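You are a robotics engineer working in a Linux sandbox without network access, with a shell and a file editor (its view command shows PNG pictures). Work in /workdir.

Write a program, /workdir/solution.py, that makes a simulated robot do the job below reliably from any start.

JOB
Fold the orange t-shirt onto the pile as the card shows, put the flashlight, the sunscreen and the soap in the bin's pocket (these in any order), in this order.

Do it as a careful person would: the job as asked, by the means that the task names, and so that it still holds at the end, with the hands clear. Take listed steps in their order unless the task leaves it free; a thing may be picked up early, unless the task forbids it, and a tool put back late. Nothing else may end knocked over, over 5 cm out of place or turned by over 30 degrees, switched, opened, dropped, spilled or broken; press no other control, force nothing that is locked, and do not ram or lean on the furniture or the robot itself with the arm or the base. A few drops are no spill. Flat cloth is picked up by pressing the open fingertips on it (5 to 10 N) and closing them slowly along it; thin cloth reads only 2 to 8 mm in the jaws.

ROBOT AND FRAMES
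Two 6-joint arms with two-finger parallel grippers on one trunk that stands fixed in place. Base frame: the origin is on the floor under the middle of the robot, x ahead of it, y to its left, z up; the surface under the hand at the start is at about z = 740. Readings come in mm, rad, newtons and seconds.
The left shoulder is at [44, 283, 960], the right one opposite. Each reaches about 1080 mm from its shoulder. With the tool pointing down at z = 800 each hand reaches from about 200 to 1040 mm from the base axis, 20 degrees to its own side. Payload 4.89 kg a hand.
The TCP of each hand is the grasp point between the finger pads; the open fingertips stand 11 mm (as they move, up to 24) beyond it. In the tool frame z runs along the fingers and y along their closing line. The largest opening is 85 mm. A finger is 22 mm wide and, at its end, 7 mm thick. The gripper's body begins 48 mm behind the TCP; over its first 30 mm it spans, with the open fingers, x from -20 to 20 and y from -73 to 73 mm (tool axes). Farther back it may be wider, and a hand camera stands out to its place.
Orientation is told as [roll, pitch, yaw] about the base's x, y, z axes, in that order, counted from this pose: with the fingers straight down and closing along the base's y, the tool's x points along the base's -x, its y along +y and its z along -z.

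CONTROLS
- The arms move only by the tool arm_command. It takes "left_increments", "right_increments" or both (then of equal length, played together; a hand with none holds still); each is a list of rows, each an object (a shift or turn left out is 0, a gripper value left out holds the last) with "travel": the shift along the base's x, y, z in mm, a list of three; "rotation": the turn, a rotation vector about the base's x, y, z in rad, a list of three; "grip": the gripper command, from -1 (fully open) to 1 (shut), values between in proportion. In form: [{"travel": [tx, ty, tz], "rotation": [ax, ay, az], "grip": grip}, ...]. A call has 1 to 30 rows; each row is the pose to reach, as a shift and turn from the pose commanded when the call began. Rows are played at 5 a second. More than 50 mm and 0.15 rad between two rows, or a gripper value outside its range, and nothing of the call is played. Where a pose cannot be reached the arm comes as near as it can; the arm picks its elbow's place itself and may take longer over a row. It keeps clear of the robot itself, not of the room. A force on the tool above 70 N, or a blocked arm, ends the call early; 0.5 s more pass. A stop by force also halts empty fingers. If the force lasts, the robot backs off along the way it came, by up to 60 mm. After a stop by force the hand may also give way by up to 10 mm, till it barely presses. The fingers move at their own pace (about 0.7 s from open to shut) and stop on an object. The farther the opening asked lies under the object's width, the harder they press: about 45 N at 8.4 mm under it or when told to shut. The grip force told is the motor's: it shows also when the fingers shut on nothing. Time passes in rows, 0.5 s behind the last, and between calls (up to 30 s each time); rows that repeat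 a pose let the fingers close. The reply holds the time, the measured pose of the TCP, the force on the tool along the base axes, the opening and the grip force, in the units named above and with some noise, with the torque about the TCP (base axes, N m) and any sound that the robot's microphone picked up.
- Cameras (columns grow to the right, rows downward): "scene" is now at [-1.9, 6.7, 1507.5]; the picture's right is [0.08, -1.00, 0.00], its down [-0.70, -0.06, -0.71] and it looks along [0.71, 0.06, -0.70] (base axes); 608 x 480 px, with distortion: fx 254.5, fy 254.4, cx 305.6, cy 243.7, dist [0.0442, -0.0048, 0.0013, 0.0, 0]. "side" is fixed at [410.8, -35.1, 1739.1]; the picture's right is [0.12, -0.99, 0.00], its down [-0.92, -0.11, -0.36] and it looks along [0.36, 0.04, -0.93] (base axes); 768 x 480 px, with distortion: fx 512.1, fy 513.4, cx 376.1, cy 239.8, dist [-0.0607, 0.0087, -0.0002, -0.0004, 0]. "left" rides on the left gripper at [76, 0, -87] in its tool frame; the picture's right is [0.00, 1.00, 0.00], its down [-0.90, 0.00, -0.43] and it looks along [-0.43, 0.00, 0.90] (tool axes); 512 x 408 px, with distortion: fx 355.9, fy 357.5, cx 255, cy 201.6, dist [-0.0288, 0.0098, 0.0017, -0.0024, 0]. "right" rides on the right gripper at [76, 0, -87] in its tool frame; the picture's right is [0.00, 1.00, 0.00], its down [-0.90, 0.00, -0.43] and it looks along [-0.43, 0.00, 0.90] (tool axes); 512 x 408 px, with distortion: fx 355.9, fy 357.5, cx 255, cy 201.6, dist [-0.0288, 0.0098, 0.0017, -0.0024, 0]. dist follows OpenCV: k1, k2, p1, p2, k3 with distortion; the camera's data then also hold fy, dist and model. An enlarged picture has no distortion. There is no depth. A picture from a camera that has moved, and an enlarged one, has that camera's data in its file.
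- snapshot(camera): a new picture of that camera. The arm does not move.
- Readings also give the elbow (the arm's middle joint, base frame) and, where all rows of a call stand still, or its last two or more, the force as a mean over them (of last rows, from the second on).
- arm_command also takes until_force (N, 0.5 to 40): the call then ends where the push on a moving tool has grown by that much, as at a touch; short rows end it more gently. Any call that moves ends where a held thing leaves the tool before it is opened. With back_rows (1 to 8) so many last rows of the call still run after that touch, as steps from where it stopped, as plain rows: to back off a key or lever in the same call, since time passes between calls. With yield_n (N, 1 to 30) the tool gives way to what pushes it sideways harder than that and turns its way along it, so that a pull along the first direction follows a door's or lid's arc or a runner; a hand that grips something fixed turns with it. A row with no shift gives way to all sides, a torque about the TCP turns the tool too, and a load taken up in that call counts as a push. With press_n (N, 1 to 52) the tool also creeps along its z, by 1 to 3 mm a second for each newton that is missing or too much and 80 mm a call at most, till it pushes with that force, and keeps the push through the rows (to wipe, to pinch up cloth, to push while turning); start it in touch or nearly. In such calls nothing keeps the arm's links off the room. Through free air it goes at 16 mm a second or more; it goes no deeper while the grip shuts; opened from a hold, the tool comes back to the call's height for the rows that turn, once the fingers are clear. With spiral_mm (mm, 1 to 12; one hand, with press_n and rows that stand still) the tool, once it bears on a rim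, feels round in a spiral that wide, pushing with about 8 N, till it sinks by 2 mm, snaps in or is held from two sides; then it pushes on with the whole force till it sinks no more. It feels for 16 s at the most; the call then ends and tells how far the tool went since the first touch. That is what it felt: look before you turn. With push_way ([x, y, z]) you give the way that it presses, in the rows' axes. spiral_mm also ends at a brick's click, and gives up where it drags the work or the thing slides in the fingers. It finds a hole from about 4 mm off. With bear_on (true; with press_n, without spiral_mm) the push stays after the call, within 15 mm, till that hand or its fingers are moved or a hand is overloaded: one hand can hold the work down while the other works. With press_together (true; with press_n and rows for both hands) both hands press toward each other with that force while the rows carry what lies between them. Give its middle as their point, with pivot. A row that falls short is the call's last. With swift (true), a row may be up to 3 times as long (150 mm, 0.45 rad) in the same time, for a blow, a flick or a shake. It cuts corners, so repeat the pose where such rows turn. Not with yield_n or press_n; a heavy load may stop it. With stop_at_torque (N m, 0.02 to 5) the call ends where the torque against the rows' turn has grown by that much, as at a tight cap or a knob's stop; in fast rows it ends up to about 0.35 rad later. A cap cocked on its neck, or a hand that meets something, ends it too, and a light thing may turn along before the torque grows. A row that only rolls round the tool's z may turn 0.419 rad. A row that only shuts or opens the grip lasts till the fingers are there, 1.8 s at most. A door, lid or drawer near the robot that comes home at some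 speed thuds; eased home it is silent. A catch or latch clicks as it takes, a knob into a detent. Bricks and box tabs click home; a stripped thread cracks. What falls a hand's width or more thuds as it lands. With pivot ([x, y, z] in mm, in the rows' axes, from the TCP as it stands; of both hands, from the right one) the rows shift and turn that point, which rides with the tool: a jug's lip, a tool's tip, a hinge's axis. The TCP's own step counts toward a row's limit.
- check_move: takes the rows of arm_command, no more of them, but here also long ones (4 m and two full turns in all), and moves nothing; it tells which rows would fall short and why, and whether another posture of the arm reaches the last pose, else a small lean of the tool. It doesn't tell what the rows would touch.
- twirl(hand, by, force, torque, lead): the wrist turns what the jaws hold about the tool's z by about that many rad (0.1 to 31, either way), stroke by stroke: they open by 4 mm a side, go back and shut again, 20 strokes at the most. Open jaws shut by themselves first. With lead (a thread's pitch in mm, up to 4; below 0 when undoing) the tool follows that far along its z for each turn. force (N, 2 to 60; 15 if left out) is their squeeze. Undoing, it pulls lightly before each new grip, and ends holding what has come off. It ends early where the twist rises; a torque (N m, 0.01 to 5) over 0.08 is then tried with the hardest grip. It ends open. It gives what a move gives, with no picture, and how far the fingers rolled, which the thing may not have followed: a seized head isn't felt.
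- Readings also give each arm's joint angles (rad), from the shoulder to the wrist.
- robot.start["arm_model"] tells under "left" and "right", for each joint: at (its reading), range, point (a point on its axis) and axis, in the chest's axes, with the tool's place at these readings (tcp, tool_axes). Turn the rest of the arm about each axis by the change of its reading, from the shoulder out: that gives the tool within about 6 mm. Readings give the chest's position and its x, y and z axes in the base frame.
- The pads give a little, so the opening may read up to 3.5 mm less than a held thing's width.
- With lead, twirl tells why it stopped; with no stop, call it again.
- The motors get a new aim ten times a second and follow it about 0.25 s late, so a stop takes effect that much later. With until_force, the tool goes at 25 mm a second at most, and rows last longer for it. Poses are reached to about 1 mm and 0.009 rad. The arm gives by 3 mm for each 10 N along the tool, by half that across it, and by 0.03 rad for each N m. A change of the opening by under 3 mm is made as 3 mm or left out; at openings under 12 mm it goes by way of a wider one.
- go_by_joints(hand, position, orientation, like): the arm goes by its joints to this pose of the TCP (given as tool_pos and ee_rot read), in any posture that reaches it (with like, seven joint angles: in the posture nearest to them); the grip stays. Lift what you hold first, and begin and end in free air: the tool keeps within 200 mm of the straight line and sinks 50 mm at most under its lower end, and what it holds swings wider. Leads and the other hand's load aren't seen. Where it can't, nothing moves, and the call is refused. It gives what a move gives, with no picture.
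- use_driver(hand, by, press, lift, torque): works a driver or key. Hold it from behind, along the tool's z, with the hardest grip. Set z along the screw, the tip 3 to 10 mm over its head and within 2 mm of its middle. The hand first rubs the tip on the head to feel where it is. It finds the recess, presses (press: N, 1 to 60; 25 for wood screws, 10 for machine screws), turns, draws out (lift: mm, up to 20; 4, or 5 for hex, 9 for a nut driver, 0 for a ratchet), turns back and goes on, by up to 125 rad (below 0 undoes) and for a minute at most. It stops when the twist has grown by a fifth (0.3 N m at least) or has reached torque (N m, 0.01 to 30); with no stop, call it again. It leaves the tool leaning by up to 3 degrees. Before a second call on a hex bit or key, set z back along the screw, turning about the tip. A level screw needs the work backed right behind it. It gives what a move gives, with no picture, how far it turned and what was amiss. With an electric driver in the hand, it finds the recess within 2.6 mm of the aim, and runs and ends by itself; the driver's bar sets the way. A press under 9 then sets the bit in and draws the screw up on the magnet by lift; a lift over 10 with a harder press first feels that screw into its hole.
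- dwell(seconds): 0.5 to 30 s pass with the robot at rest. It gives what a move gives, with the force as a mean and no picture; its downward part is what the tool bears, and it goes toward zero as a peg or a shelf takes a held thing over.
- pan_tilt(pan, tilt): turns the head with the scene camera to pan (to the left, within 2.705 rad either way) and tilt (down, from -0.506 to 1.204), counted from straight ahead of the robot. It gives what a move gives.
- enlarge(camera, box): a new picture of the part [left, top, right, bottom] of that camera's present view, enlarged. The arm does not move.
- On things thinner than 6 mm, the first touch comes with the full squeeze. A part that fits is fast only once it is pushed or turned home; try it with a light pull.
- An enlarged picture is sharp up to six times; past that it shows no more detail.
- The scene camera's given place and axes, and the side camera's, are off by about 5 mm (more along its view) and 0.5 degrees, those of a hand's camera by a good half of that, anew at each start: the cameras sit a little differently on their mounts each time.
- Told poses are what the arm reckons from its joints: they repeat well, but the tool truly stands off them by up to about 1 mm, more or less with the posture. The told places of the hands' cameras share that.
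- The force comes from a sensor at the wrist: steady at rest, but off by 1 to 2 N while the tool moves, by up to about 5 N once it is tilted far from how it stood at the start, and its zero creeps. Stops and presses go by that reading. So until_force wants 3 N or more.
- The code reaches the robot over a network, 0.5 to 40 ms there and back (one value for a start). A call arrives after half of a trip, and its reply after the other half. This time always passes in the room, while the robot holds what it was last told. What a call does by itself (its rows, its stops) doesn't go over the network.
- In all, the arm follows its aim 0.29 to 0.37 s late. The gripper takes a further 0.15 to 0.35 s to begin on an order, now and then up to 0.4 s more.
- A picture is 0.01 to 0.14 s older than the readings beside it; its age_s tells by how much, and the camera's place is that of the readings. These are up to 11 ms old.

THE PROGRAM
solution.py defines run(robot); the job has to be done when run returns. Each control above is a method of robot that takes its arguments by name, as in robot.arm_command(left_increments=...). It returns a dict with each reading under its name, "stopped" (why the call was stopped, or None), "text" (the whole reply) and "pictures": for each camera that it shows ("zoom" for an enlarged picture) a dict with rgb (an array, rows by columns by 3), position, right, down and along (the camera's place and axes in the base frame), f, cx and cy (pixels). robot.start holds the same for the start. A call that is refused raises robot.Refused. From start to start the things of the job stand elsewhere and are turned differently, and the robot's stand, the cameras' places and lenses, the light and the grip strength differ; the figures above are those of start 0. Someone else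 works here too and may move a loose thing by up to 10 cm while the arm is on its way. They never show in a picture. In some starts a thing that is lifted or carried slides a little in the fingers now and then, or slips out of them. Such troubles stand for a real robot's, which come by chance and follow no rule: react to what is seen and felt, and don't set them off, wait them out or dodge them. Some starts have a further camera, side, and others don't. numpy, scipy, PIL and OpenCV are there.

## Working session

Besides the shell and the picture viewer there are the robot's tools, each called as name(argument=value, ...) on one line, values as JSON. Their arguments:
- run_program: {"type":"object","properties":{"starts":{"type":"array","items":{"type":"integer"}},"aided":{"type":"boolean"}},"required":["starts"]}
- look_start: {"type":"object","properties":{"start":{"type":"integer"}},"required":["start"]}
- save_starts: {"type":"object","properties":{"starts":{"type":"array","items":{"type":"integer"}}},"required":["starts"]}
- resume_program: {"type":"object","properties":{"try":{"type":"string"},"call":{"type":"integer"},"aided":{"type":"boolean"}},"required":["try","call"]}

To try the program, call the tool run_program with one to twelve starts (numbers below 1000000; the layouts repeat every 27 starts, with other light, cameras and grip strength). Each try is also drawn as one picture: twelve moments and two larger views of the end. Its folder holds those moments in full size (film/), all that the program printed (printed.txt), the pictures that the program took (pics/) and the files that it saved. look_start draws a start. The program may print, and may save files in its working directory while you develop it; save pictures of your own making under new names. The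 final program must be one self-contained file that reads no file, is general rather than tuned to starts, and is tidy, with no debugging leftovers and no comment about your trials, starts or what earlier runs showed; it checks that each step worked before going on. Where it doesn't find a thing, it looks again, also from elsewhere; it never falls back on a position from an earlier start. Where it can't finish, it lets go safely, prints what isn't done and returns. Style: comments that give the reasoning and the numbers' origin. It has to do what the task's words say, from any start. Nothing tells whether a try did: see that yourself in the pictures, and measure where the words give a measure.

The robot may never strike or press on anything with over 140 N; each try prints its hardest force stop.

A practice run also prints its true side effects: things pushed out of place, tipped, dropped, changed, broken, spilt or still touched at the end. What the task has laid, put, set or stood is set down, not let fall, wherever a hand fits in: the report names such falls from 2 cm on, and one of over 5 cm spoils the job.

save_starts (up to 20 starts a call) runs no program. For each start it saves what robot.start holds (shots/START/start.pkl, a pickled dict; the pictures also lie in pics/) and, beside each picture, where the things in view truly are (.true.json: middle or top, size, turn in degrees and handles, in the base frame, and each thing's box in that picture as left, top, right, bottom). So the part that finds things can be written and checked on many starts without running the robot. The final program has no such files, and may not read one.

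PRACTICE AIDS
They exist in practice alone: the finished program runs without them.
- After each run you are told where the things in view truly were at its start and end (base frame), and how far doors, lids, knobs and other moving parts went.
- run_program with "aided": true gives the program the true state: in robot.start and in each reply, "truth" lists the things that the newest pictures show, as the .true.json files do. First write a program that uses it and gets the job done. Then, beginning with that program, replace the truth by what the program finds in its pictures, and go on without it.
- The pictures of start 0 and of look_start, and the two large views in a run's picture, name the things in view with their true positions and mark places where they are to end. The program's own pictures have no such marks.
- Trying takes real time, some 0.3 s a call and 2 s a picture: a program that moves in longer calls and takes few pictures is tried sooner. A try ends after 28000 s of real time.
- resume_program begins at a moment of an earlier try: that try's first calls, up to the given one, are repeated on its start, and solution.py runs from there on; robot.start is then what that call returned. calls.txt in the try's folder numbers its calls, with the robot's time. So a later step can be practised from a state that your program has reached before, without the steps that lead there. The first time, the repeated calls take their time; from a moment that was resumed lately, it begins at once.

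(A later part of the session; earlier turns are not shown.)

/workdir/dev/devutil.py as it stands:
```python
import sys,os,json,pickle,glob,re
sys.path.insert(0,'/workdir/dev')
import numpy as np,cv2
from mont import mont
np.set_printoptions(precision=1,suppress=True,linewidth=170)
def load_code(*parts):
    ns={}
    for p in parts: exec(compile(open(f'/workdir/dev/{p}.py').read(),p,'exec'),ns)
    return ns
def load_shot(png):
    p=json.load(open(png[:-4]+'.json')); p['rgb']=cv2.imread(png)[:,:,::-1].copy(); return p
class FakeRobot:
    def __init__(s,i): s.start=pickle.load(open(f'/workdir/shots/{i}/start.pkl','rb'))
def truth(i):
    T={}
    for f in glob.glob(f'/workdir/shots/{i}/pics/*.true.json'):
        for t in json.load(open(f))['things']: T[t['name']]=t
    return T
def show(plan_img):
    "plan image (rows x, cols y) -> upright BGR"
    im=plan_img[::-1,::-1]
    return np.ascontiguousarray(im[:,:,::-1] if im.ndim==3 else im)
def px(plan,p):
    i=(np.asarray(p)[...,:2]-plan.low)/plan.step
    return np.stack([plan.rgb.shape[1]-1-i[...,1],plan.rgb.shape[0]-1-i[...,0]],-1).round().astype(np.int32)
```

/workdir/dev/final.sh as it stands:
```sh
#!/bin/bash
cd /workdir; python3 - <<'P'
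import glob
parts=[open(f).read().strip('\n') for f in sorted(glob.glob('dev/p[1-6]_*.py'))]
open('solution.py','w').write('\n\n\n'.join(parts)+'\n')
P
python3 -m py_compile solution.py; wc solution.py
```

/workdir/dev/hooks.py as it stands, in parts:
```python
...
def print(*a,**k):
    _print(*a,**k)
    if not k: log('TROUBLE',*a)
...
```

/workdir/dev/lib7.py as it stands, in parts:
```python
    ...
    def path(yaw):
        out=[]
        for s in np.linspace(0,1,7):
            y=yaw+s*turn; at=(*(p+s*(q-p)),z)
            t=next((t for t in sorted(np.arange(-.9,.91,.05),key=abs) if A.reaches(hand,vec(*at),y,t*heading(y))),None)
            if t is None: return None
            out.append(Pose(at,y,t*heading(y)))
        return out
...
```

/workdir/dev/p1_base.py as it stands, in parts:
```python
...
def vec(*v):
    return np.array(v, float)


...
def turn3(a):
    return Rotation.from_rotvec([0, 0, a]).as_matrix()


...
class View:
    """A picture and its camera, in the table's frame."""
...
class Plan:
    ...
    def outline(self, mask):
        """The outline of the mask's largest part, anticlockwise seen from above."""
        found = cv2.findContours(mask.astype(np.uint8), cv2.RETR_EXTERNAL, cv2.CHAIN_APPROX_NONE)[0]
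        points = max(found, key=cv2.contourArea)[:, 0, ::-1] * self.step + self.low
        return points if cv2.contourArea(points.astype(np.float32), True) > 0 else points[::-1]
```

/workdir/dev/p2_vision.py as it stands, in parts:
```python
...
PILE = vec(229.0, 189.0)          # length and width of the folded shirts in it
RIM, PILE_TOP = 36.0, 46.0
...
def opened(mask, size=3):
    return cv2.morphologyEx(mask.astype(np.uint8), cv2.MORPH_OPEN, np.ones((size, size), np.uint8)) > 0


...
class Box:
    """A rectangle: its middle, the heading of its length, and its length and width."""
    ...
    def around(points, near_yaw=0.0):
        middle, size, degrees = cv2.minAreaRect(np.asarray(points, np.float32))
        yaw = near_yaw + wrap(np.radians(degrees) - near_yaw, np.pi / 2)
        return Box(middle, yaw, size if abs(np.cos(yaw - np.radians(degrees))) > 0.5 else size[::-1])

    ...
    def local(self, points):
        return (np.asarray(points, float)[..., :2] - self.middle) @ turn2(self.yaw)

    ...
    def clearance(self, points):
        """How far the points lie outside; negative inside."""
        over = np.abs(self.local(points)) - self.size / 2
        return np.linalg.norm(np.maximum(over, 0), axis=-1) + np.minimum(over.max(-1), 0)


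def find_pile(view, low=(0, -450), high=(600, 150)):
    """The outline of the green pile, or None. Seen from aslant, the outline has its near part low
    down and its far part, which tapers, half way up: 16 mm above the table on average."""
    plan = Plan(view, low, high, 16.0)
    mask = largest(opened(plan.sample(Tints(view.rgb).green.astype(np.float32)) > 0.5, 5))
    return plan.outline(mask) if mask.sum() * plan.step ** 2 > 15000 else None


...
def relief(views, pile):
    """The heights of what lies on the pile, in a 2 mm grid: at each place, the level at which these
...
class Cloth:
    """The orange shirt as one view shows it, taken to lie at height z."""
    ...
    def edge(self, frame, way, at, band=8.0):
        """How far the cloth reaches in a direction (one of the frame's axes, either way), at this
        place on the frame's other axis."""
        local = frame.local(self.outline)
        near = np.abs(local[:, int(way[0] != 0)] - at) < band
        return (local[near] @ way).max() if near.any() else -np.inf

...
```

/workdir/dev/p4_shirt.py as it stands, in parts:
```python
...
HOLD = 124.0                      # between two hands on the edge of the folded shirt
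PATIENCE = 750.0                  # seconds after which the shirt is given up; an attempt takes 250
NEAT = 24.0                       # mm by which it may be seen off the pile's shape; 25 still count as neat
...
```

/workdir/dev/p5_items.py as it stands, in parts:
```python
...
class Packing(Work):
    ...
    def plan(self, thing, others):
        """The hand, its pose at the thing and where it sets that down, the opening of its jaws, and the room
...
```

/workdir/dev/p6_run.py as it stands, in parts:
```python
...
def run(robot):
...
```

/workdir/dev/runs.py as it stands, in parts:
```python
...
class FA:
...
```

```bash
cd /workdir; ls runs/034_start115/pics | tr '\n' ' '; echo; ls runs/034_start112/pics | tr '\n' ' '; echo; ls runs/034_start115; head -130 runs/034_start115/calls.txt | cut -c1-150; cat dev/runs.py
```

```text
000_left.json 000_left.png 000_right.json 000_right.png 000_scene.json 000_scene.png 000_side.json 000_side.png 002_left.json 002_left.png 003_right.json 003_right.png 010_left.json 010_left.png 018_right.json 018_right.png 030_left.json 030_left.png 042_left.json 042_left.png 049_left.json 049_left.png 059_left.json 059_left.png 067_left.json 067_left.png 078_left.json 078_left.png 084_left.json 084_left.png 091_left.json 091_left.png 092_right.json 092_right.png 098_left.json 098_left.png 100_left.json 100_left.png 107_left.json 107_left.png 113_left.json 113_left.png 121_zoom.json 121_zoom.png 126_zoom.json 126_zoom.png 130_left.json 130_left.png 133_left.json 133_left.png 135_left.json 135_left.png 137_left.json 137_left.png 139_right.json 139_right.png 146_right.json 146_right.png 156_left.json 156_left.png 167_left.json 167_left.png 173_left.json 173_left.png 190_left.json 190_left.png 195_left.json 195_left.png 209_left.json 209_left.png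 215_left.json 215_left.png 216_left.json 216_left.png 222_right.json 222_right.png 232_left.json 232_left.png 241_right.json 241_right.png 251_left.json 251_left.png 259_right.json 259_right.png 269_left.json 269_left.png 278_right.json 278_right.png 287_left.json 287_left.png 296_right.json 296_right.png 306_left.json 306_left.png 315_left.json 315_left.png 322_right.json 322_right.png 326_right.json 326_right.png 336_left.json 336_left.png 344_right.json 344_right.png 354_left.json 354_left.png 364_left.json 364_left.png 369_left.json 369_left.png 382_left.json 382_left.png 387_left.json 387_left.png 400_left.json 400_left.png 405_left.json 405_left.png 413_left.json 413_left.png 420_left.json 420_left.png 426_left.json 426_left.png 433_left.json 433_left.png 441_left.json 441_left.png 448_left.json 448_left.png 455_left.json 455_left.png 457_right.json 457_right.png 459_right.json 459_right.png 461_right.json 461_right.png 470_right.json 470_right.png 472_right.json 472_right.png 474_right.json 474_right.png 482_right.json 482_right.png 484_right.json 484_right.png 486_right.json 486_right.png 495_right.json 495_right.png 
000_left.json 000_left.png 000_right.json 000_right.png 000_scene.json 000_scene.png 000_side.json 000_side.png 002_left.json 002_left.png 003_right.json 003_right.png 009_left.json 009_left.png 018_right.json 018_right.png 029_left.json 029_left.png 041_left.json 041_left.png 048_left.json 048_left.png 059_left.json 059_left.png 067_left.json 067_left.png 078_left.json 078_left.png 084_left.json 084_left.png 091_left.json 091_left.png 092_right.json 092_right.png 098_left.json 098_left.png 100_left.json 100_left.png 108_left.json 108_left.png 114_left.json 114_left.png 122_zoom.json 122_zoom.png 127_zoom.json 127_zoom.png 130_zoom.json 130_zoom.png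 133_zoom.json 133_zoom.png 138_left.json 138_left.png 140_left.json 140_left.png 142_left.json 142_left.png 144_right.json 144_right.png 147_right.json 147_right.png 149_right.json 149_right.png 158_right.json 158_right.png 160_right.json 160_right.png 162_right.json 162_right.png 171_right.json 171_right.png 174_right.json 174_right.png 176_right.json 176_right.png 185_right.json 185_right.png 
calls.txt
film
film.png
pics
printed.txt
solution.py
1 2.8 s arm_command
2 2.8 s snapshot
3 2.9 s snapshot
4 5.7 s arm_command
5 7.6 s arm_command
6 8.7 s arm_command
7 10.8 s arm_command
8 10.8 s snapshot
9 13.2 s arm_command
10 15.4 s arm_command
11 16.9 s arm_command
12 21.4 s arm_command
13 23.8 s arm_command
14 23.8 s snapshot
15 25.7 s arm_command
16 27.2 s arm_command
17 32.9 s arm_command
18 35.3 s arm_command
19 38.7 s arm_command
20 40.7 s arm_command
21 42.5 s arm_command
22 44.6 s arm_command
23 44.6 s snapshot
24 47.0 s arm_command
25 48.4 s arm_command
26 54.1 s arm_command
27 57.0 s arm_command
28 59.8 s arm_command
29 64.3 s arm_command
30 66.9 s arm_command
31 69.4 s arm_command
32 69.4 s snapshot
33 71.9 s arm_command
34 73.7 s arm_command
35 76.8 s arm_command
36 79.1 s arm_command
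37 79.1 s snapshot
38 82.4 s arm_command
39 83.9 s arm_command
40 85.2 s arm_command
41 87.7 s arm_command
42 90.0 s arm_command
43 92.6 s arm_command
44 95.3 s arm_command
45 95.3 s snapshot
46 98.5 s arm_command
47 100.3 s arm_command
48 102.0 s arm_command
49 105.1 s arm_command
50 107.6 s arm_command
51 107.7 s snapshot
52 110.8 s arm_command
53 112.3 s arm_command
54 113.7 s arm_command
55 119.4 s arm_command
56 123.3 s arm_command
57 126.5 s arm_command
58 129.3 s arm_command
59 129.3 s snapshot
60 131.5 s arm_command
61 133.2 s arm_command
62 135.5 s arm_command
63 137.3 s arm_command
64 137.3 s snapshot
65 139.7 s arm_command
66 144.1 s arm_command
67 149.8 s arm_command
68 153.4 s arm_command
69 153.4 s snapshot
70 153.4 s snapshot
71 156.0 s arm_command
72 158.7 s arm_command
73 161.1 s arm_command
74 163.8 s arm_command
75 163.8 s snapshot
76 165.7 s arm_command
77 165.7 s snapshot
78 168.7 s arm_command
79 170.5 s arm_command
80 177.2 s arm_command
81 179.8 s arm_command
82 181.7 s arm_command
83 181.7 s snapshot
84 183.7 s arm_command
85 185.6 s arm_command
86 187.9 s arm_command
87 189.6 s arm_command
88 189.7 s snapshot
89 192.0 s arm_command
90 195.6 s arm_command
91 197.9 s arm_command
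92 200.9 s arm_command
93 203.8 s arm_command
94 205.0 s pan_tilt
95 205.0 s enlarge
96 206.3 s arm_command
97 209.5 s arm_command
98 210.5 s pan_tilt
99 210.5 s enlarge
100 213.9 s arm_command
101 216.6 s arm_command
102 219.2 s arm_command
103 219.2 s snapshot
104 221.2 s arm_command
105 221.2 s snapshot
106 222.9 s arm_command
107 222.9 s snapshot
108 225.1 s arm_command
109 225.1 s snapshot
110 227.3 s arm_command
111 227.3 s snapshot
112 229.8 s arm_command
113 232.4 s arm_command
114 238.1 s arm_command
115 242.8 s arm_command
116 245.4 s arm_command
117 245.4 s snapshot
118 247.4 s arm_command
119 248.9 s arm_command
120 251.4 s arm_command
121 253.8 s arm_command
122 256.3 s arm_command
123 257.4 s arm_command
124 259.1 s arm_command
125 261.4 s arm_command
126 261.4 s snapshot
127 263.8 s arm_command
128 265.2 s arm_command
129 270.9 s arm_command
130 273.8 s arm_command
from devutil import *
ns=load_code('p1_base','p2_vision'); globals().update(ns)
class FA:
    def __init__(s,m): s.origin=np.array(m['origin']); s.turn=turn3(m['yaw'])
    def from_base(s,p): return s.turn.T@(np.asarray(p,float)-s.origin)
def shots(run):
    "list of (meta, View, keys) for the pictures of a run"
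    metas=[json.loads(l) for l in open(run+'/meta.jsonl')]
    files=[f for f in sorted(glob.glob(run+'/pics/*.png')) if not os.path.basename(f).startswith('000')]
    out=[]
    for m,f in zip(metas,files):
        fa=FA(m); v=View(load_shot(f),fa); v.file=f; v.fa=fa
        t=[t for t in m['truth'] if t['name']=='orange t-shirt']
        k=np.array([fa.from_base(p) for p in t[0]['own_corners']+[t[0]['neck']]]) if t else None
        out.append((m,v,k))
    return out
def planpic(v,k,low=(-60,-60),high=(560,640),step=1.5,z=3):
    p=Plan(v,low,high,z,step); im=show(p.rgb).copy()
    if k is not None:
        for n,q in zip('ABDCN',k):
            c=tuple(int(x) for x in px(p,q)); cv2.circle(im,c,3,(255,255,255),-1); cv2.putText(im,f'{n}{q[2]:.0f}',(c[0]+4,c[1]),0,0.45,(255,0,0),1)
    return im
```

View /workdir/runs/034_start115/film.png

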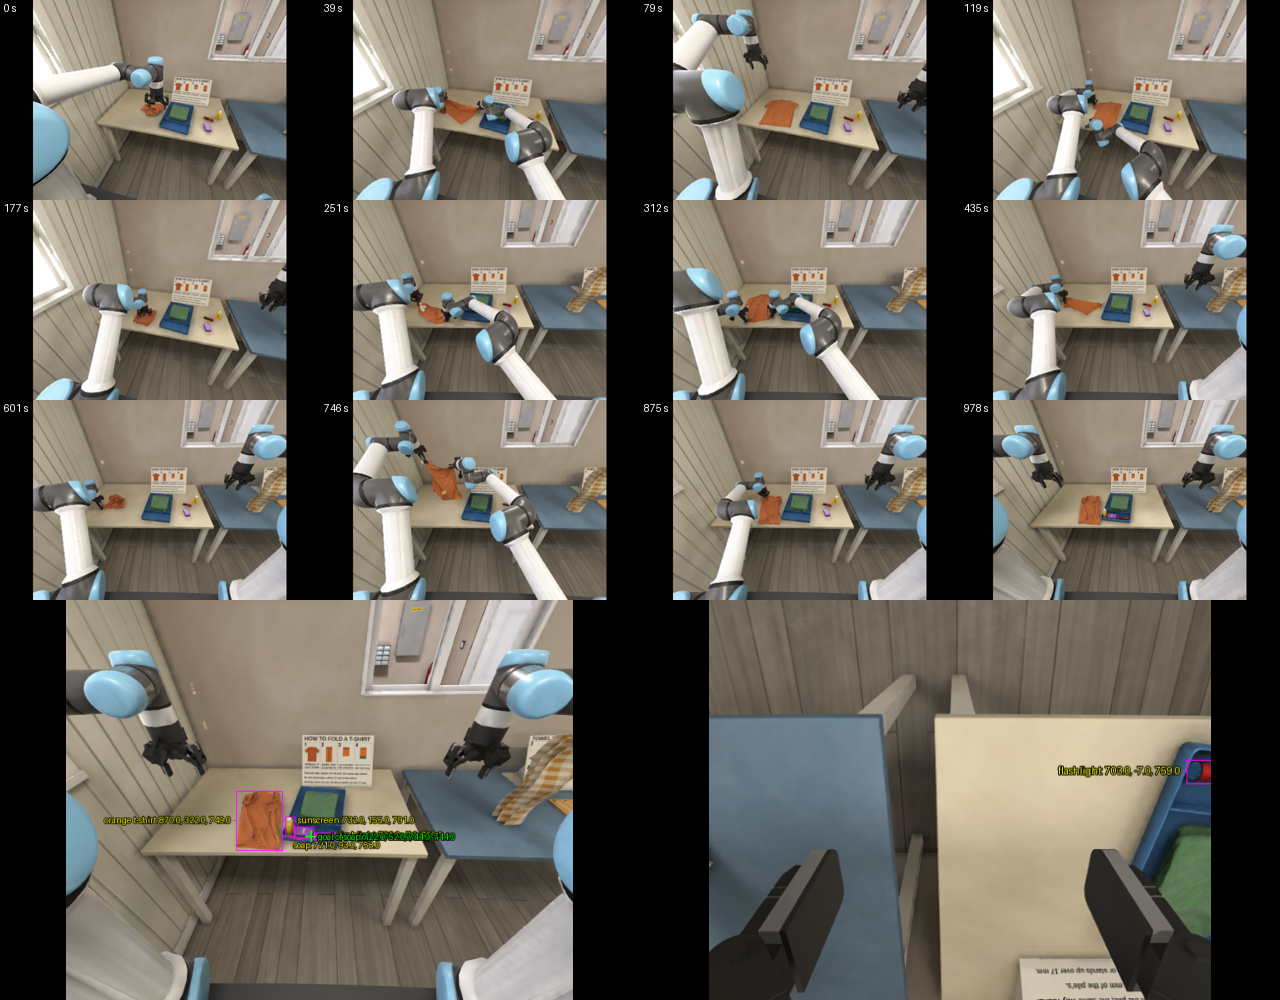

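```bash
cd /workdir; cat > dev/ev6.py <<'E'
import sys,glob,os
from PIL import Image,ImageDraw
def sheet(files,out,cols=4,w=400):
    ims=[Image.open(f).convert('RGB') for f in files]; h=int(w*0.8)
    S=Image.new('RGB',(cols*w,h*((len(ims)+cols-1)//cols)))
    for i,(f,im) in enumerate(zip(files,ims)):
        im=im.resize((w,int(w*im.height/im.width))); d=ImageDraw.Draw(im); d.text((3,3),f.split('start')[1].replace('/pics',''),fill=(255,255,255),stroke_width=1,stroke_fill=(0,0,0)); S.paste(im,((i%cols)*w,(i//cols)*h))
    S.save(out)
def pics(r): return sorted(glob.glob(r+'/pics/*.png'))
def piles(r):
    P=pics(r); z=[i for i,f in enumerate(P) if 'zoom' in f]; out=[]
    for i in z:
        if i+1 not in z: out.append(P[i+1:i+4])
    return out
if __name__=='__main__':
    P=[f for f in pics('runs/034_start115') if 49<=int(os.path.basename(f)[:3])<=137]
    sheet(P,'view/a.png')
    F=[]
    for s in range(112,124):
        for p in piles('runs/034_start%d'%s): F.append(p[0])
    sheet(F,'view/b.png')
E
python3 dev/ev6.py
```

```text
(no output)
```

View /workdir/view/a.png

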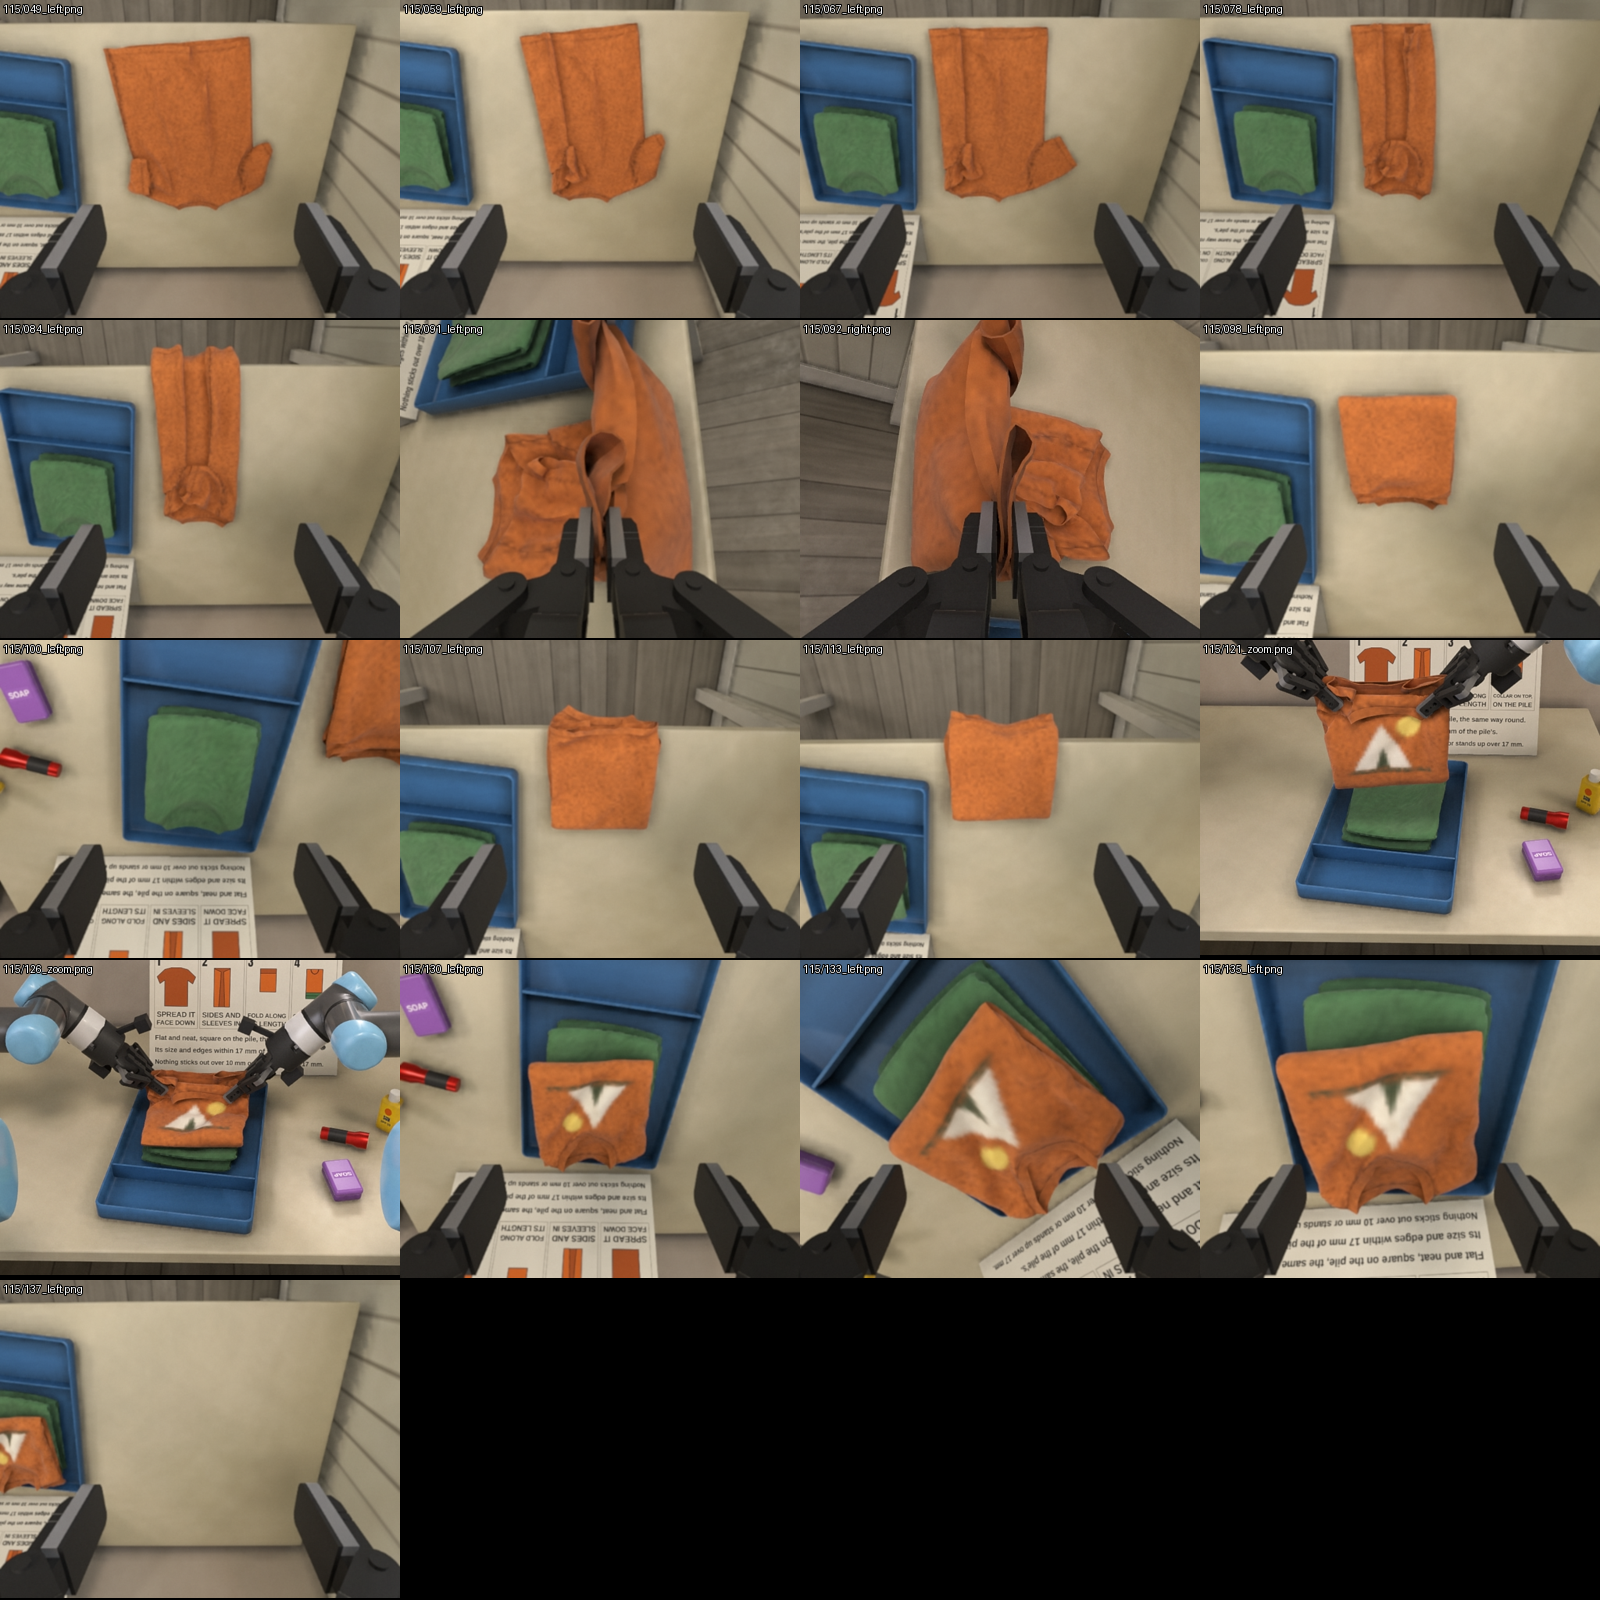

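View /workdir/view/b.png

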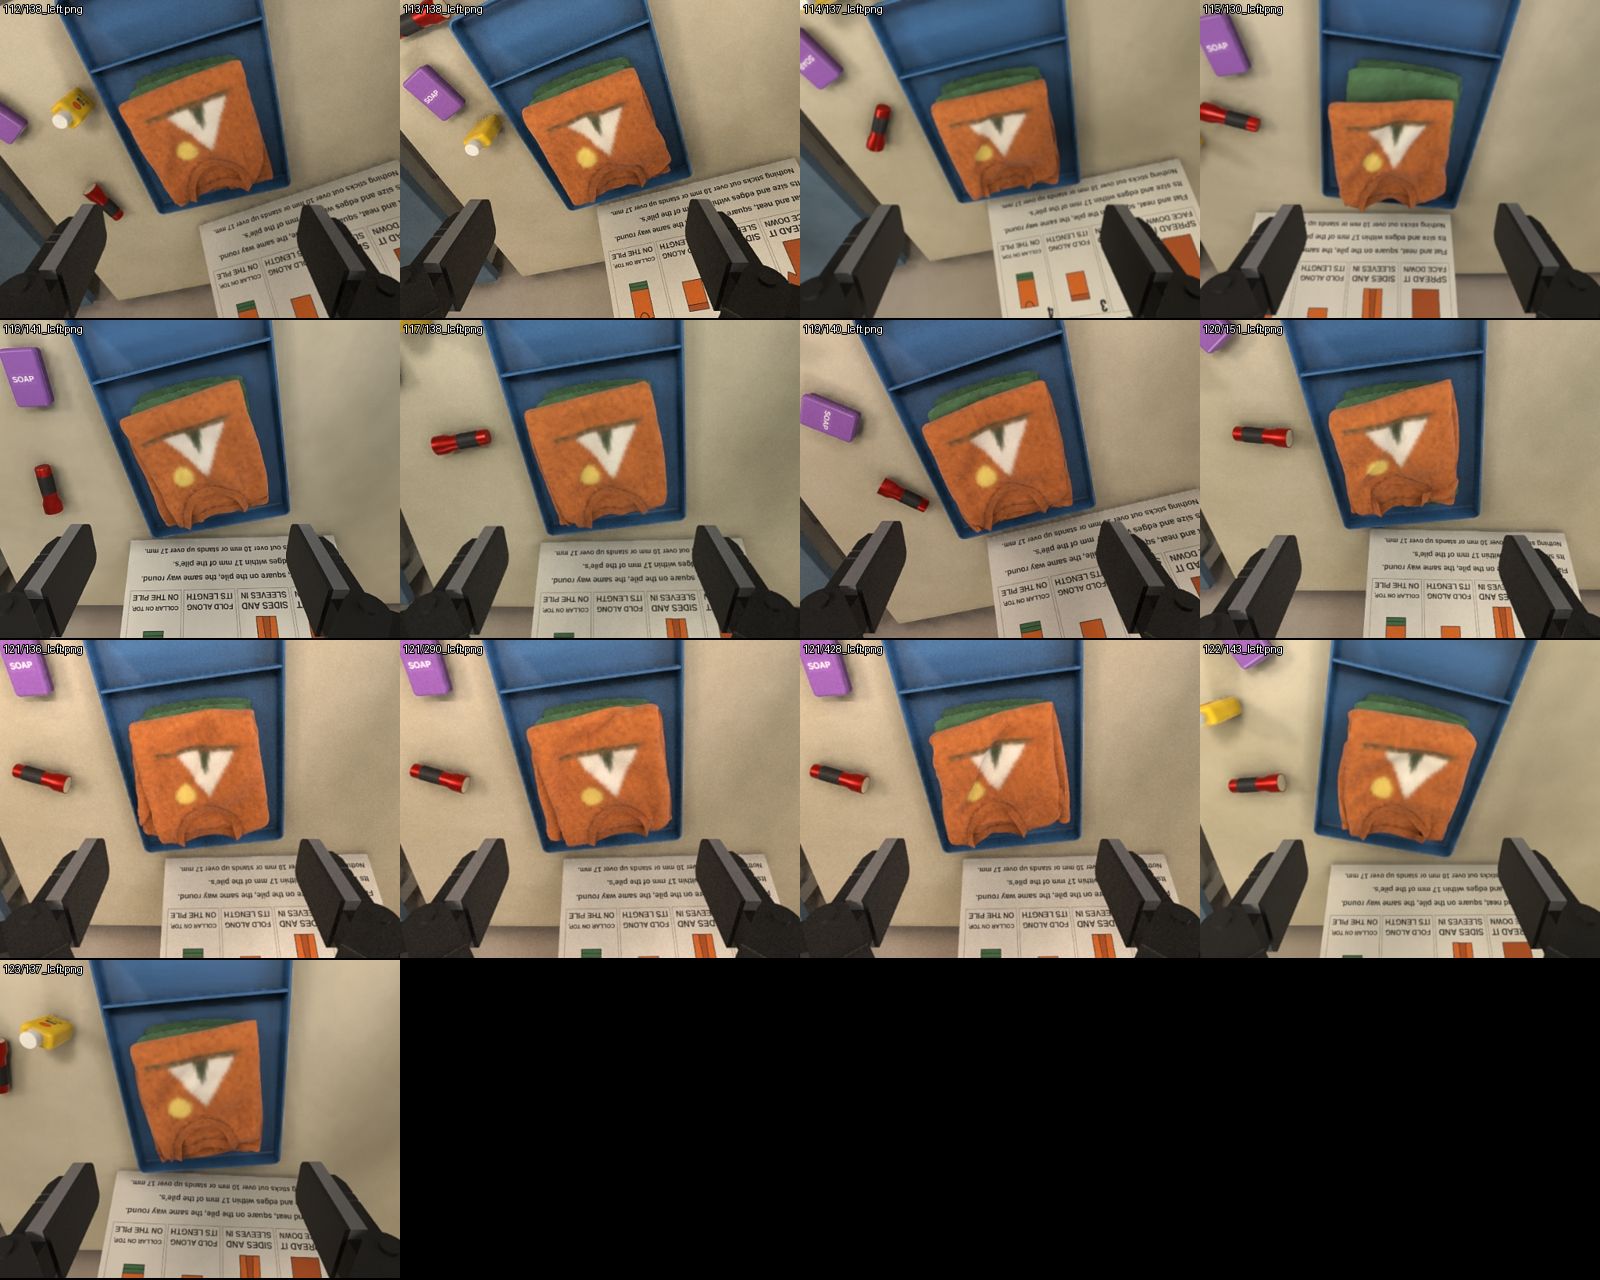

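```bash
cd /workdir/dev; cat > ev7.py <<'E'
import sys
from runs import *
from ev6 import pics
POCKET={112:(646,-109,179),113:(691,-151,-176),114:(760,-98,176),115:(725,51,172),116:(679,-4,-167),117:(670,-21,-171),119:(692,6,-180),120:(733,-7,-173),121:(662,42,-172),122:(672,139,167),123:(657,-41,-175)}
def measure(run,pocket):
    x,y,a=pocket; yaw=np.radians(a+180); R=turn3(yaw); fa=FA(dict(origin=np.array([x,y,740.])-R@np.array([90,-150,0]),yaw=yaw))
    P=pics(run); z=[i for i,f in enumerate(P) if 'zoom' in f]; V=lambda f:View(load_shot(f),fa); out=[]
    for i in z:
        if i+1 in z: continue
        j=i
        while j in z: j-=1
        best=None
        for k in range(j,j-5,-1):
            v=V(P[k]); 
            try: o=find_pile(v)
            except Exception: o=None
            if o is None: continue
            d=np.linalg.norm(v.pixel(np.array([[289.,-150,PILE_TOP]]))[0]-(255,200)) if hasattr(v,'pixel') else -Box.around(o).size.prod()
            if best is None or d<best[0]: best=(d,o,P[k])
        o=best[1]; pile=Box(Box.around(o).middle,Box.around(o,0.).yaw,PILE)
        views=[V(f) for f in P[i+1:i+4]]
        cloth=Cloth(views[0],PILE_TOP+12); outline=pile.local(cloth.outline)
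        o_=np.array([-outline.min(0),outline.max(0)])-PILE/2
        short=[PILE[0]/2-cloth.edge(pile,vec(-1,0),c) for c in (-55,0,55)]+[PILE[1]/2-cloth.edge(pile,vec(0,s),c) for s in (1,-1) for c in (-75,0,55)]
        usual,top=np.percentile(relief(views,pile),(50,95))
        rest=Box.around(cloth.plan.outline(opened(cloth.mask,25)),pile.yaw)
        beyond=rest.clearance(cloth.outline)-7*(rest.local(cloth.outline)[:,0]>rest.size[0]/2)
        print(run[-3:],os.path.basename(best[2])[:3],os.path.basename(P[i+1])[:3],'edges near,right,far,left',o_.ravel().round(),'size',o_.sum(0).round(),'short %.0f'%max(short),'up %.0f'%(top-usual),'stick %.0f'%beyond.max())
if __name__=='__main__':
    for s,p in POCKET.items(): measure('../runs/034_start%d'%s,p)
E
time python3 ev7.py; grep -n "enlarge" ../runs/034_start121/calls.txt | tr '\n' ';'; cd ..; python3 - <<'E'
import sys; sys.path.insert(0,'dev')
from ev6 import *
F=[]
for s in (120,121):
    P=pics('runs/034_start%d'%s); z=[i for i,f in enumerate(P) if 'zoom' in f]
    for i in z:
        if i-1 not in z: F+=[P[i-1],P[i]]
        if i+1 not in z: F+=[P[i],P[i+3]]
sheet(F,'view/a.png')
E
```

```text
112 114 138 edges near,right,far,left [-0. -4. -2. 18.] size [-3. 13.] short 18 up 4 stick 4
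113 098 138 edges near,right,far,left [-5. -2. -4. 14.] size [-9. 12.] short 8 up 9 stick 3
114 097 137 edges near,right,far,left [ -6. -10.  -0.  10.] size [-7.  1.] short 12 up 8 stick 5
115 100 130 edges near,right,far,left [-30.  19.  35.  -3.] size [ 5. 17.] short 55 up 9 stick 9
116 099 141 edges near,right,far,left [-8. -6.  6. 14.] size [-1.  7.] short 20 up 15 stick 2
117 098 138 edges near,right,far,left [ 2. -4. -0. 10.] size [1. 7.] short 12 up 6 stick 5
119 098 140 edges near,right,far,left [-13.  -7.   2.  10.] size [-11.   3.] short 21 up 6 stick 3
120 133 151 edges near,right,far,left [ 10. -10. -16.  12.] size [-7.  3.] short 16 up 8 stick 4
121 097 136 edges near,right,far,left [-10.  10.   4.  15.] size [-6. 25.] short 13 up 16 stick 4
121 254 290 edges near,right,far,left [-8.  0.  8. 22.] size [-1. 23.] short 16 up 14 stick 6
121 393 428 edges near,right,far,left [-4. -1.  2. 22.] size [-2. 21.] short 22 up 12 stick 2
122 106 143 edges near,right,far,left [-10.   3.  -0.   2.] size [-10.   4.] short 12 up 8 stick 7
123 113 137 edges near,right,far,left [  8. -17. -15.  14.] size [-7. -3.] short 25 up 12 stick 3
95:95 199.3 s enlarge;99:99 204.8 s enlarge;102:102 207.3 s enlarge;105:105 209.6 s enlarge;234:234 495.5 s enlarge;238:238 501.0 s enlarge;241:241 503.5 s enlarge;244:244 505.8 s enlarge;364:364 773.6 s enlarge;368:368 779.1 s enlarge;371:371 781.6 s enlarge;374:374 783.9 s enlarge;
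real	0m4.711s
user	0m4.482s
sys	0m0.293s
```

View /workdir/view/a.png

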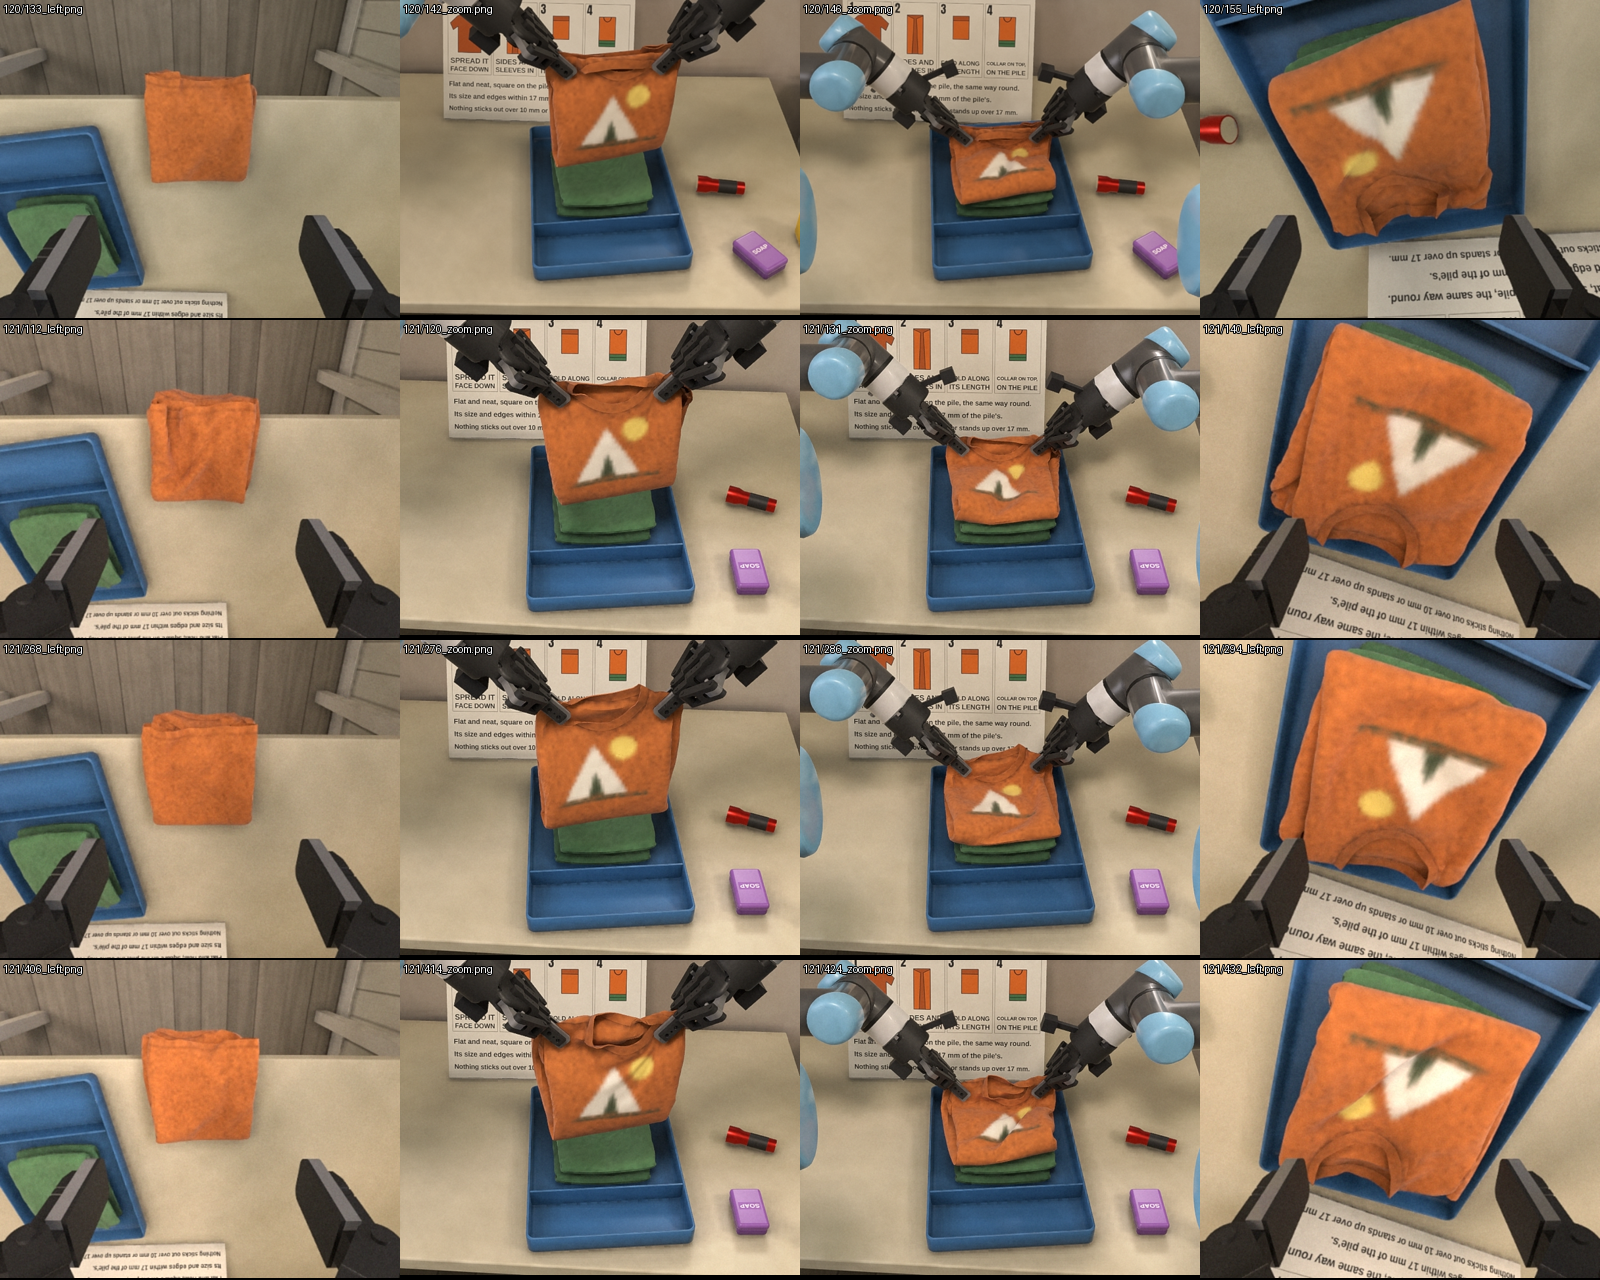

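```bash
cd /workdir/dev && sed -i 's/^PATIENCE = 750.0                  #/PATIENCE = 120.0                  #/' p4_shirt.py && ./final.sh && diff old/v28/solution.py ../solution.py; python3 - <<'E'
s=open('ev7.py').read()
a=s.index("        best=None"); b=s.index("        o=best[1]")
s=s[:a]+"        k=max(k for k in range(j) if 'right' in P[k])+2; best=(0,find_pile(V(P[k])),P[k])\n"+s[b:]
open('ev7.py','w').write(s)
E
python3 ev7.py
```

```text
  1878  13363 103704 solution.py
1135c1135
< PATIENCE = 750.0                  # seconds after which the shirt is given up; an attempt takes 250
---
> PATIENCE = 120.0                  # seconds after which the shirt is given up; an attempt takes 250
112 100 138 edges near,right,far,left [-2.  4. -2.  8.] size [-3. 13.] short 10 up 6 stick 4
113 100 138 edges near,right,far,left [-5.  4. -3.  9.] size [-8. 14.] short 9 up 10 stick 3
114 099 137 edges near,right,far,left [-6. -2. -2.  4.] size [-7.  1.] short 6 up 8 stick 5
115 100 130 edges near,right,far,left [-30.  19.  35.  -3.] size [ 5. 17.] short 55 up 9 stick 9
116 101 141 edges near,right,far,left [-5.  2.  2.  3.] size [-3.  5.] short 13 up 15 stick 2
117 100 138 edges near,right,far,left [0. 6. 0. 2.] size [1. 7.] short 12 up 6 stick 5
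119 100 140 edges near,right,far,left [-14.   0.   1.   5.] size [-13.   5.] short 20 up 9 stick 3
120 120 151 edges near,right,far,left [  7.   6. -17.  -0.] size [-9.  6.] short 8 up 6 stick 4
121 099 136 edges near,right,far,left [-6. 19.  0.  6.] size [-6. 25.] short 9 up 14 stick 4
121 256 290 edges near,right,far,left [-4.  9.  2. 14.] size [-1. 23.] short 12 up 14 stick 6
121 395 428 edges near,right,far,left [-4.  9. -1. 12.] size [-5. 21.] short 18 up 12 stick 2
122 106 143 edges near,right,far,left [-10.   3.  -0.   2.] size [-10.   4.] short 12 up 8 stick 7
123 099 137 edges near,right,far,left [  4.  -4. -12.   0.] size [-7. -3.] short 12 up 10 stick 3
```

run_program(starts=[124,125,126,127,128])

```text
start 124: the program ran to its end; ended at 302 s after 145 calls; force stops 0; side effects: none; picture: runs/035_start124/film.png
truly, at the start (base frame, mm): orange t-shirt middle [826.0, 431.0, 766.0], its own corners (two of the hem, then the upper outer ends) [[844.0, 431.0, 741.0], [793.0, 473.0, 741.0], [760.0, 499.0, 745.0], [913.0, 385.0, 741.0]], the middle of its top edge [785.0, 539.0, 741.0], 24% lying open; flashlight middle [892.0, -199.0, 755.0], turned 125.0 degrees; bin's pocket top [690.0, 19.0, 744.0], turned 178.0 degrees; sunscreen middle [722.0, -340.0, 787.0], turned -163.0 degrees; soap middle [779.0, -228.0, 754.0], turned -113.0 degrees; camp bin middle [838.0, 14.0, 758.0], turned -92.0 degrees; folded green t-shirt middle [891.0, 9.0, 775.0], turned -91.0 degrees; folded green t-shirt middle [889.0, 11.0, 754.0], turned -93.0 degrees
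truly, at the end (base frame, mm): orange t-shirt middle [906.0, 415.0, 771.0], its own corners (two of the hem, then the upper outer ends) [[753.0, 333.0, 748.0], [962.0, 357.0, 749.0], [874.0, 464.0, 760.0], [870.0, 429.0, 809.0]], the middle of its top edge [918.0, 470.0, 785.0], 18% lying open; flashlight middle [688.0, -41.0, 759.0], turned 16.0 degrees; bin's pocket top [690.0, 19.0, 744.0], turned 178.0 degrees; sunscreen middle [691.0, 122.0, 791.0], turned 178.0 degrees; soap middle [690.0, 53.0, 758.0], turned -3.0 degrees
the hem is not to be found
not done: the shirt is not folded neatly on the pile

start 125: the program ran to its end; ended at 288 s after 152 calls; force stops 0; side effects: none; picture: runs/035_start125/film.png
truly, at the start (base frame, mm): orange t-shirt middle [813.0, 389.0, 766.0], its own corners (two of the hem, then the upper outer ends) [[832.0, 386.0, 741.0], [786.0, 435.0, 741.0], [756.0, 465.0, 745.0], [894.0, 332.0, 741.0]], the middle of its top edge [787.0, 501.0, 741.0], 24% lying open; flashlight middle [887.0, -221.0, 755.0], turned -5.0 degrees; bin's pocket top [675.0, 78.0, 744.0], turned -178.0 degrees; sunscreen middle [715.0, -335.0, 787.0], turned 34.0 degrees; soap middle [718.0, -214.0, 754.0], turned 179.0 degrees; camp bin middle [823.0, 83.0, 758.0], turned -88.0 degrees; folded green t-shirt middle [876.0, 81.0, 775.0], turned -87.0 degrees; folded green t-shirt middle [876.0, 86.0, 754.0], turned -90.0 degrees
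truly, at the end (base frame, mm): orange t-shirt middle [866.0, 81.0, 798.0], its own corners (two of the hem, then the upper outer ends) [[969.0, 127.0, 798.0], [970.0, 72.0, 796.0], [879.0, 116.0, 794.0], [875.0, 47.0, 796.0]], the middle of its top edge [964.0, 105.0, 793.0], 27% lying open; flashlight middle [673.0, 9.0, 759.0], turned -152.0 degrees; bin's pocket top [675.0, 78.0, 744.0], turned -178.0 degrees; sunscreen middle [669.0, 180.0, 791.0], turned 1.0 degrees; soap middle [671.0, 114.0, 758.0], turned -178.0 degrees
done

start 126: the program ran to its end; ended at 292 s after 152 calls; force stops 0; side effects: none; picture: runs/035_start126/film.png
truly, at the start (base frame, mm): orange t-shirt middle [871.0, 336.0, 766.0], its own corners (two of the hem, then the upper outer ends) [[889.0, 330.0, 741.0], [852.0, 386.0, 741.0], [828.0, 421.0, 745.0], [941.0, 266.0, 741.0]], the middle of its top edge [865.0, 451.0, 741.0], 24% lying open; flashlight middle [867.0, -168.0, 755.0], turned 167.0 degrees; bin's pocket top [696.0, 36.0, 744.0], turned -179.0 degrees; sunscreen middle [783.0, -218.0, 787.0], turned 75.0 degrees; soap middle [703.0, -312.0, 754.0], turned -153.0 degrees; camp bin middle [844.0, 38.0, 758.0], turned -89.0 degrees; folded green t-shirt middle [897.0, 35.0, 775.0], turned -88.0 degrees; folded green t-shirt middle [896.0, 39.0, 754.0], turned -91.0 degrees
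truly, at the end (base frame, mm): orange t-shirt middle [883.0, 40.0, 800.0], its own corners (two of the hem, then the upper outer ends) [[982.0, 67.0, 804.0], [998.0, -42.0, 797.0], [898.0, 61.0, 793.0], [897.0, 46.0, 808.0]], the middle of its top edge [993.0, 37.0, 802.0], 27% lying open; flashlight middle [689.0, -30.0, 759.0], turned 166.0 degrees; bin's pocket top [696.0, 36.0, 744.0], turned -179.0 degrees; sunscreen middle [690.0, 135.0, 791.0], turned 1.0 degrees; soap middle [691.0, 70.0, 758.0], turned 1.0 degrees
done

start 127: the program ran to its end; ended at 301 s after 163 calls; force stops 0; side effects: none; picture: runs/035_start127/film.png
truly, at the start (base frame, mm): orange t-shirt middle [935.0, 312.0, 766.0], its own corners (two of the hem, then the upper outer ends) [[950.0, 300.0, 741.0], [935.0, 365.0, 741.0], [924.0, 406.0, 745.0], [977.0, 222.0, 741.0]], the middle of its top edge [968.0, 422.0, 741.0], 24% lying open; flashlight middle [812.0, -265.0, 755.0], turned 13.0 degrees; bin's pocket top [738.0, -45.0, 744.0], turned -170.0 degrees; sunscreen middle [875.0, -370.0, 787.0], turned -147.0 degrees; soap middle [770.0, -365.0, 754.0], turned -48.0 degrees
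truly, at the end (base frame, mm): orange t-shirt middle [922.0, -11.0, 799.0], its own corners (two of the hem, then the upper outer ends) [[1004.0, 37.0, 794.0], [1034.0, -73.0, 791.0], [935.0, -2.0, 790.0], [950.0, 52.0, 804.0]], the middle of its top edge [1039.0, 7.0, 787.0], 28% lying open; flashlight middle [746.0, -111.0, 759.0], turned 175.0 degrees; bin's pocket top [738.0, -45.0, 744.0], turned -170.0 degrees; sunscreen middle [721.0, 53.0, 791.0], turned -170.0 degrees; soap middle [731.0, -13.0, 758.0], turned 10.0 degrees
the sunscreen is not in the fingers
done

start 128: the program ran to its end; ended at 284 s after 152 calls; force stops 0; side effects: none; picture: runs/035_start128/film.png
truly, at the start (base frame, mm): orange t-shirt middle [802.0, 281.0, 766.0], its own corners (two of the hem, then the upper outer ends) [[819.0, 274.0, 741.0], [789.0, 333.0, 741.0], [770.0, 371.0, 745.0], [863.0, 204.0, 741.0]], the middle of its top edge [810.0, 396.0, 741.0], 24% lying open; flashlight middle [798.0, -392.0, 755.0], turned -97.0 degrees; bin's pocket top [687.0, -140.0, 744.0], turned -165.0 degrees; sunscreen middle [958.0, -383.0, 787.0], turned 20.0 degrees; soap middle [661.0, -392.0, 754.0], turned 121.0 degrees
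truly, at the end (base frame, mm): orange t-shirt middle [874.0, -99.0, 799.0], its own corners (two of the hem, then the upper outer ends) [[967.0, -49.0, 799.0], [985.0, -115.0, 801.0], [871.0, -54.0, 794.0], [913.0, -108.0, 797.0]], the middle of its top edge [979.0, -72.0, 796.0], 26% lying open; flashlight middle [703.0, -206.0, 759.0], turned -10.0 degrees; bin's pocket top [687.0, -140.0, 744.0], turned -165.0 degrees; sunscreen middle [659.0, -42.0, 791.0], turned 15.0 degrees; soap middle [675.0, -104.0, 758.0], turned -166.0 degrees
done
```

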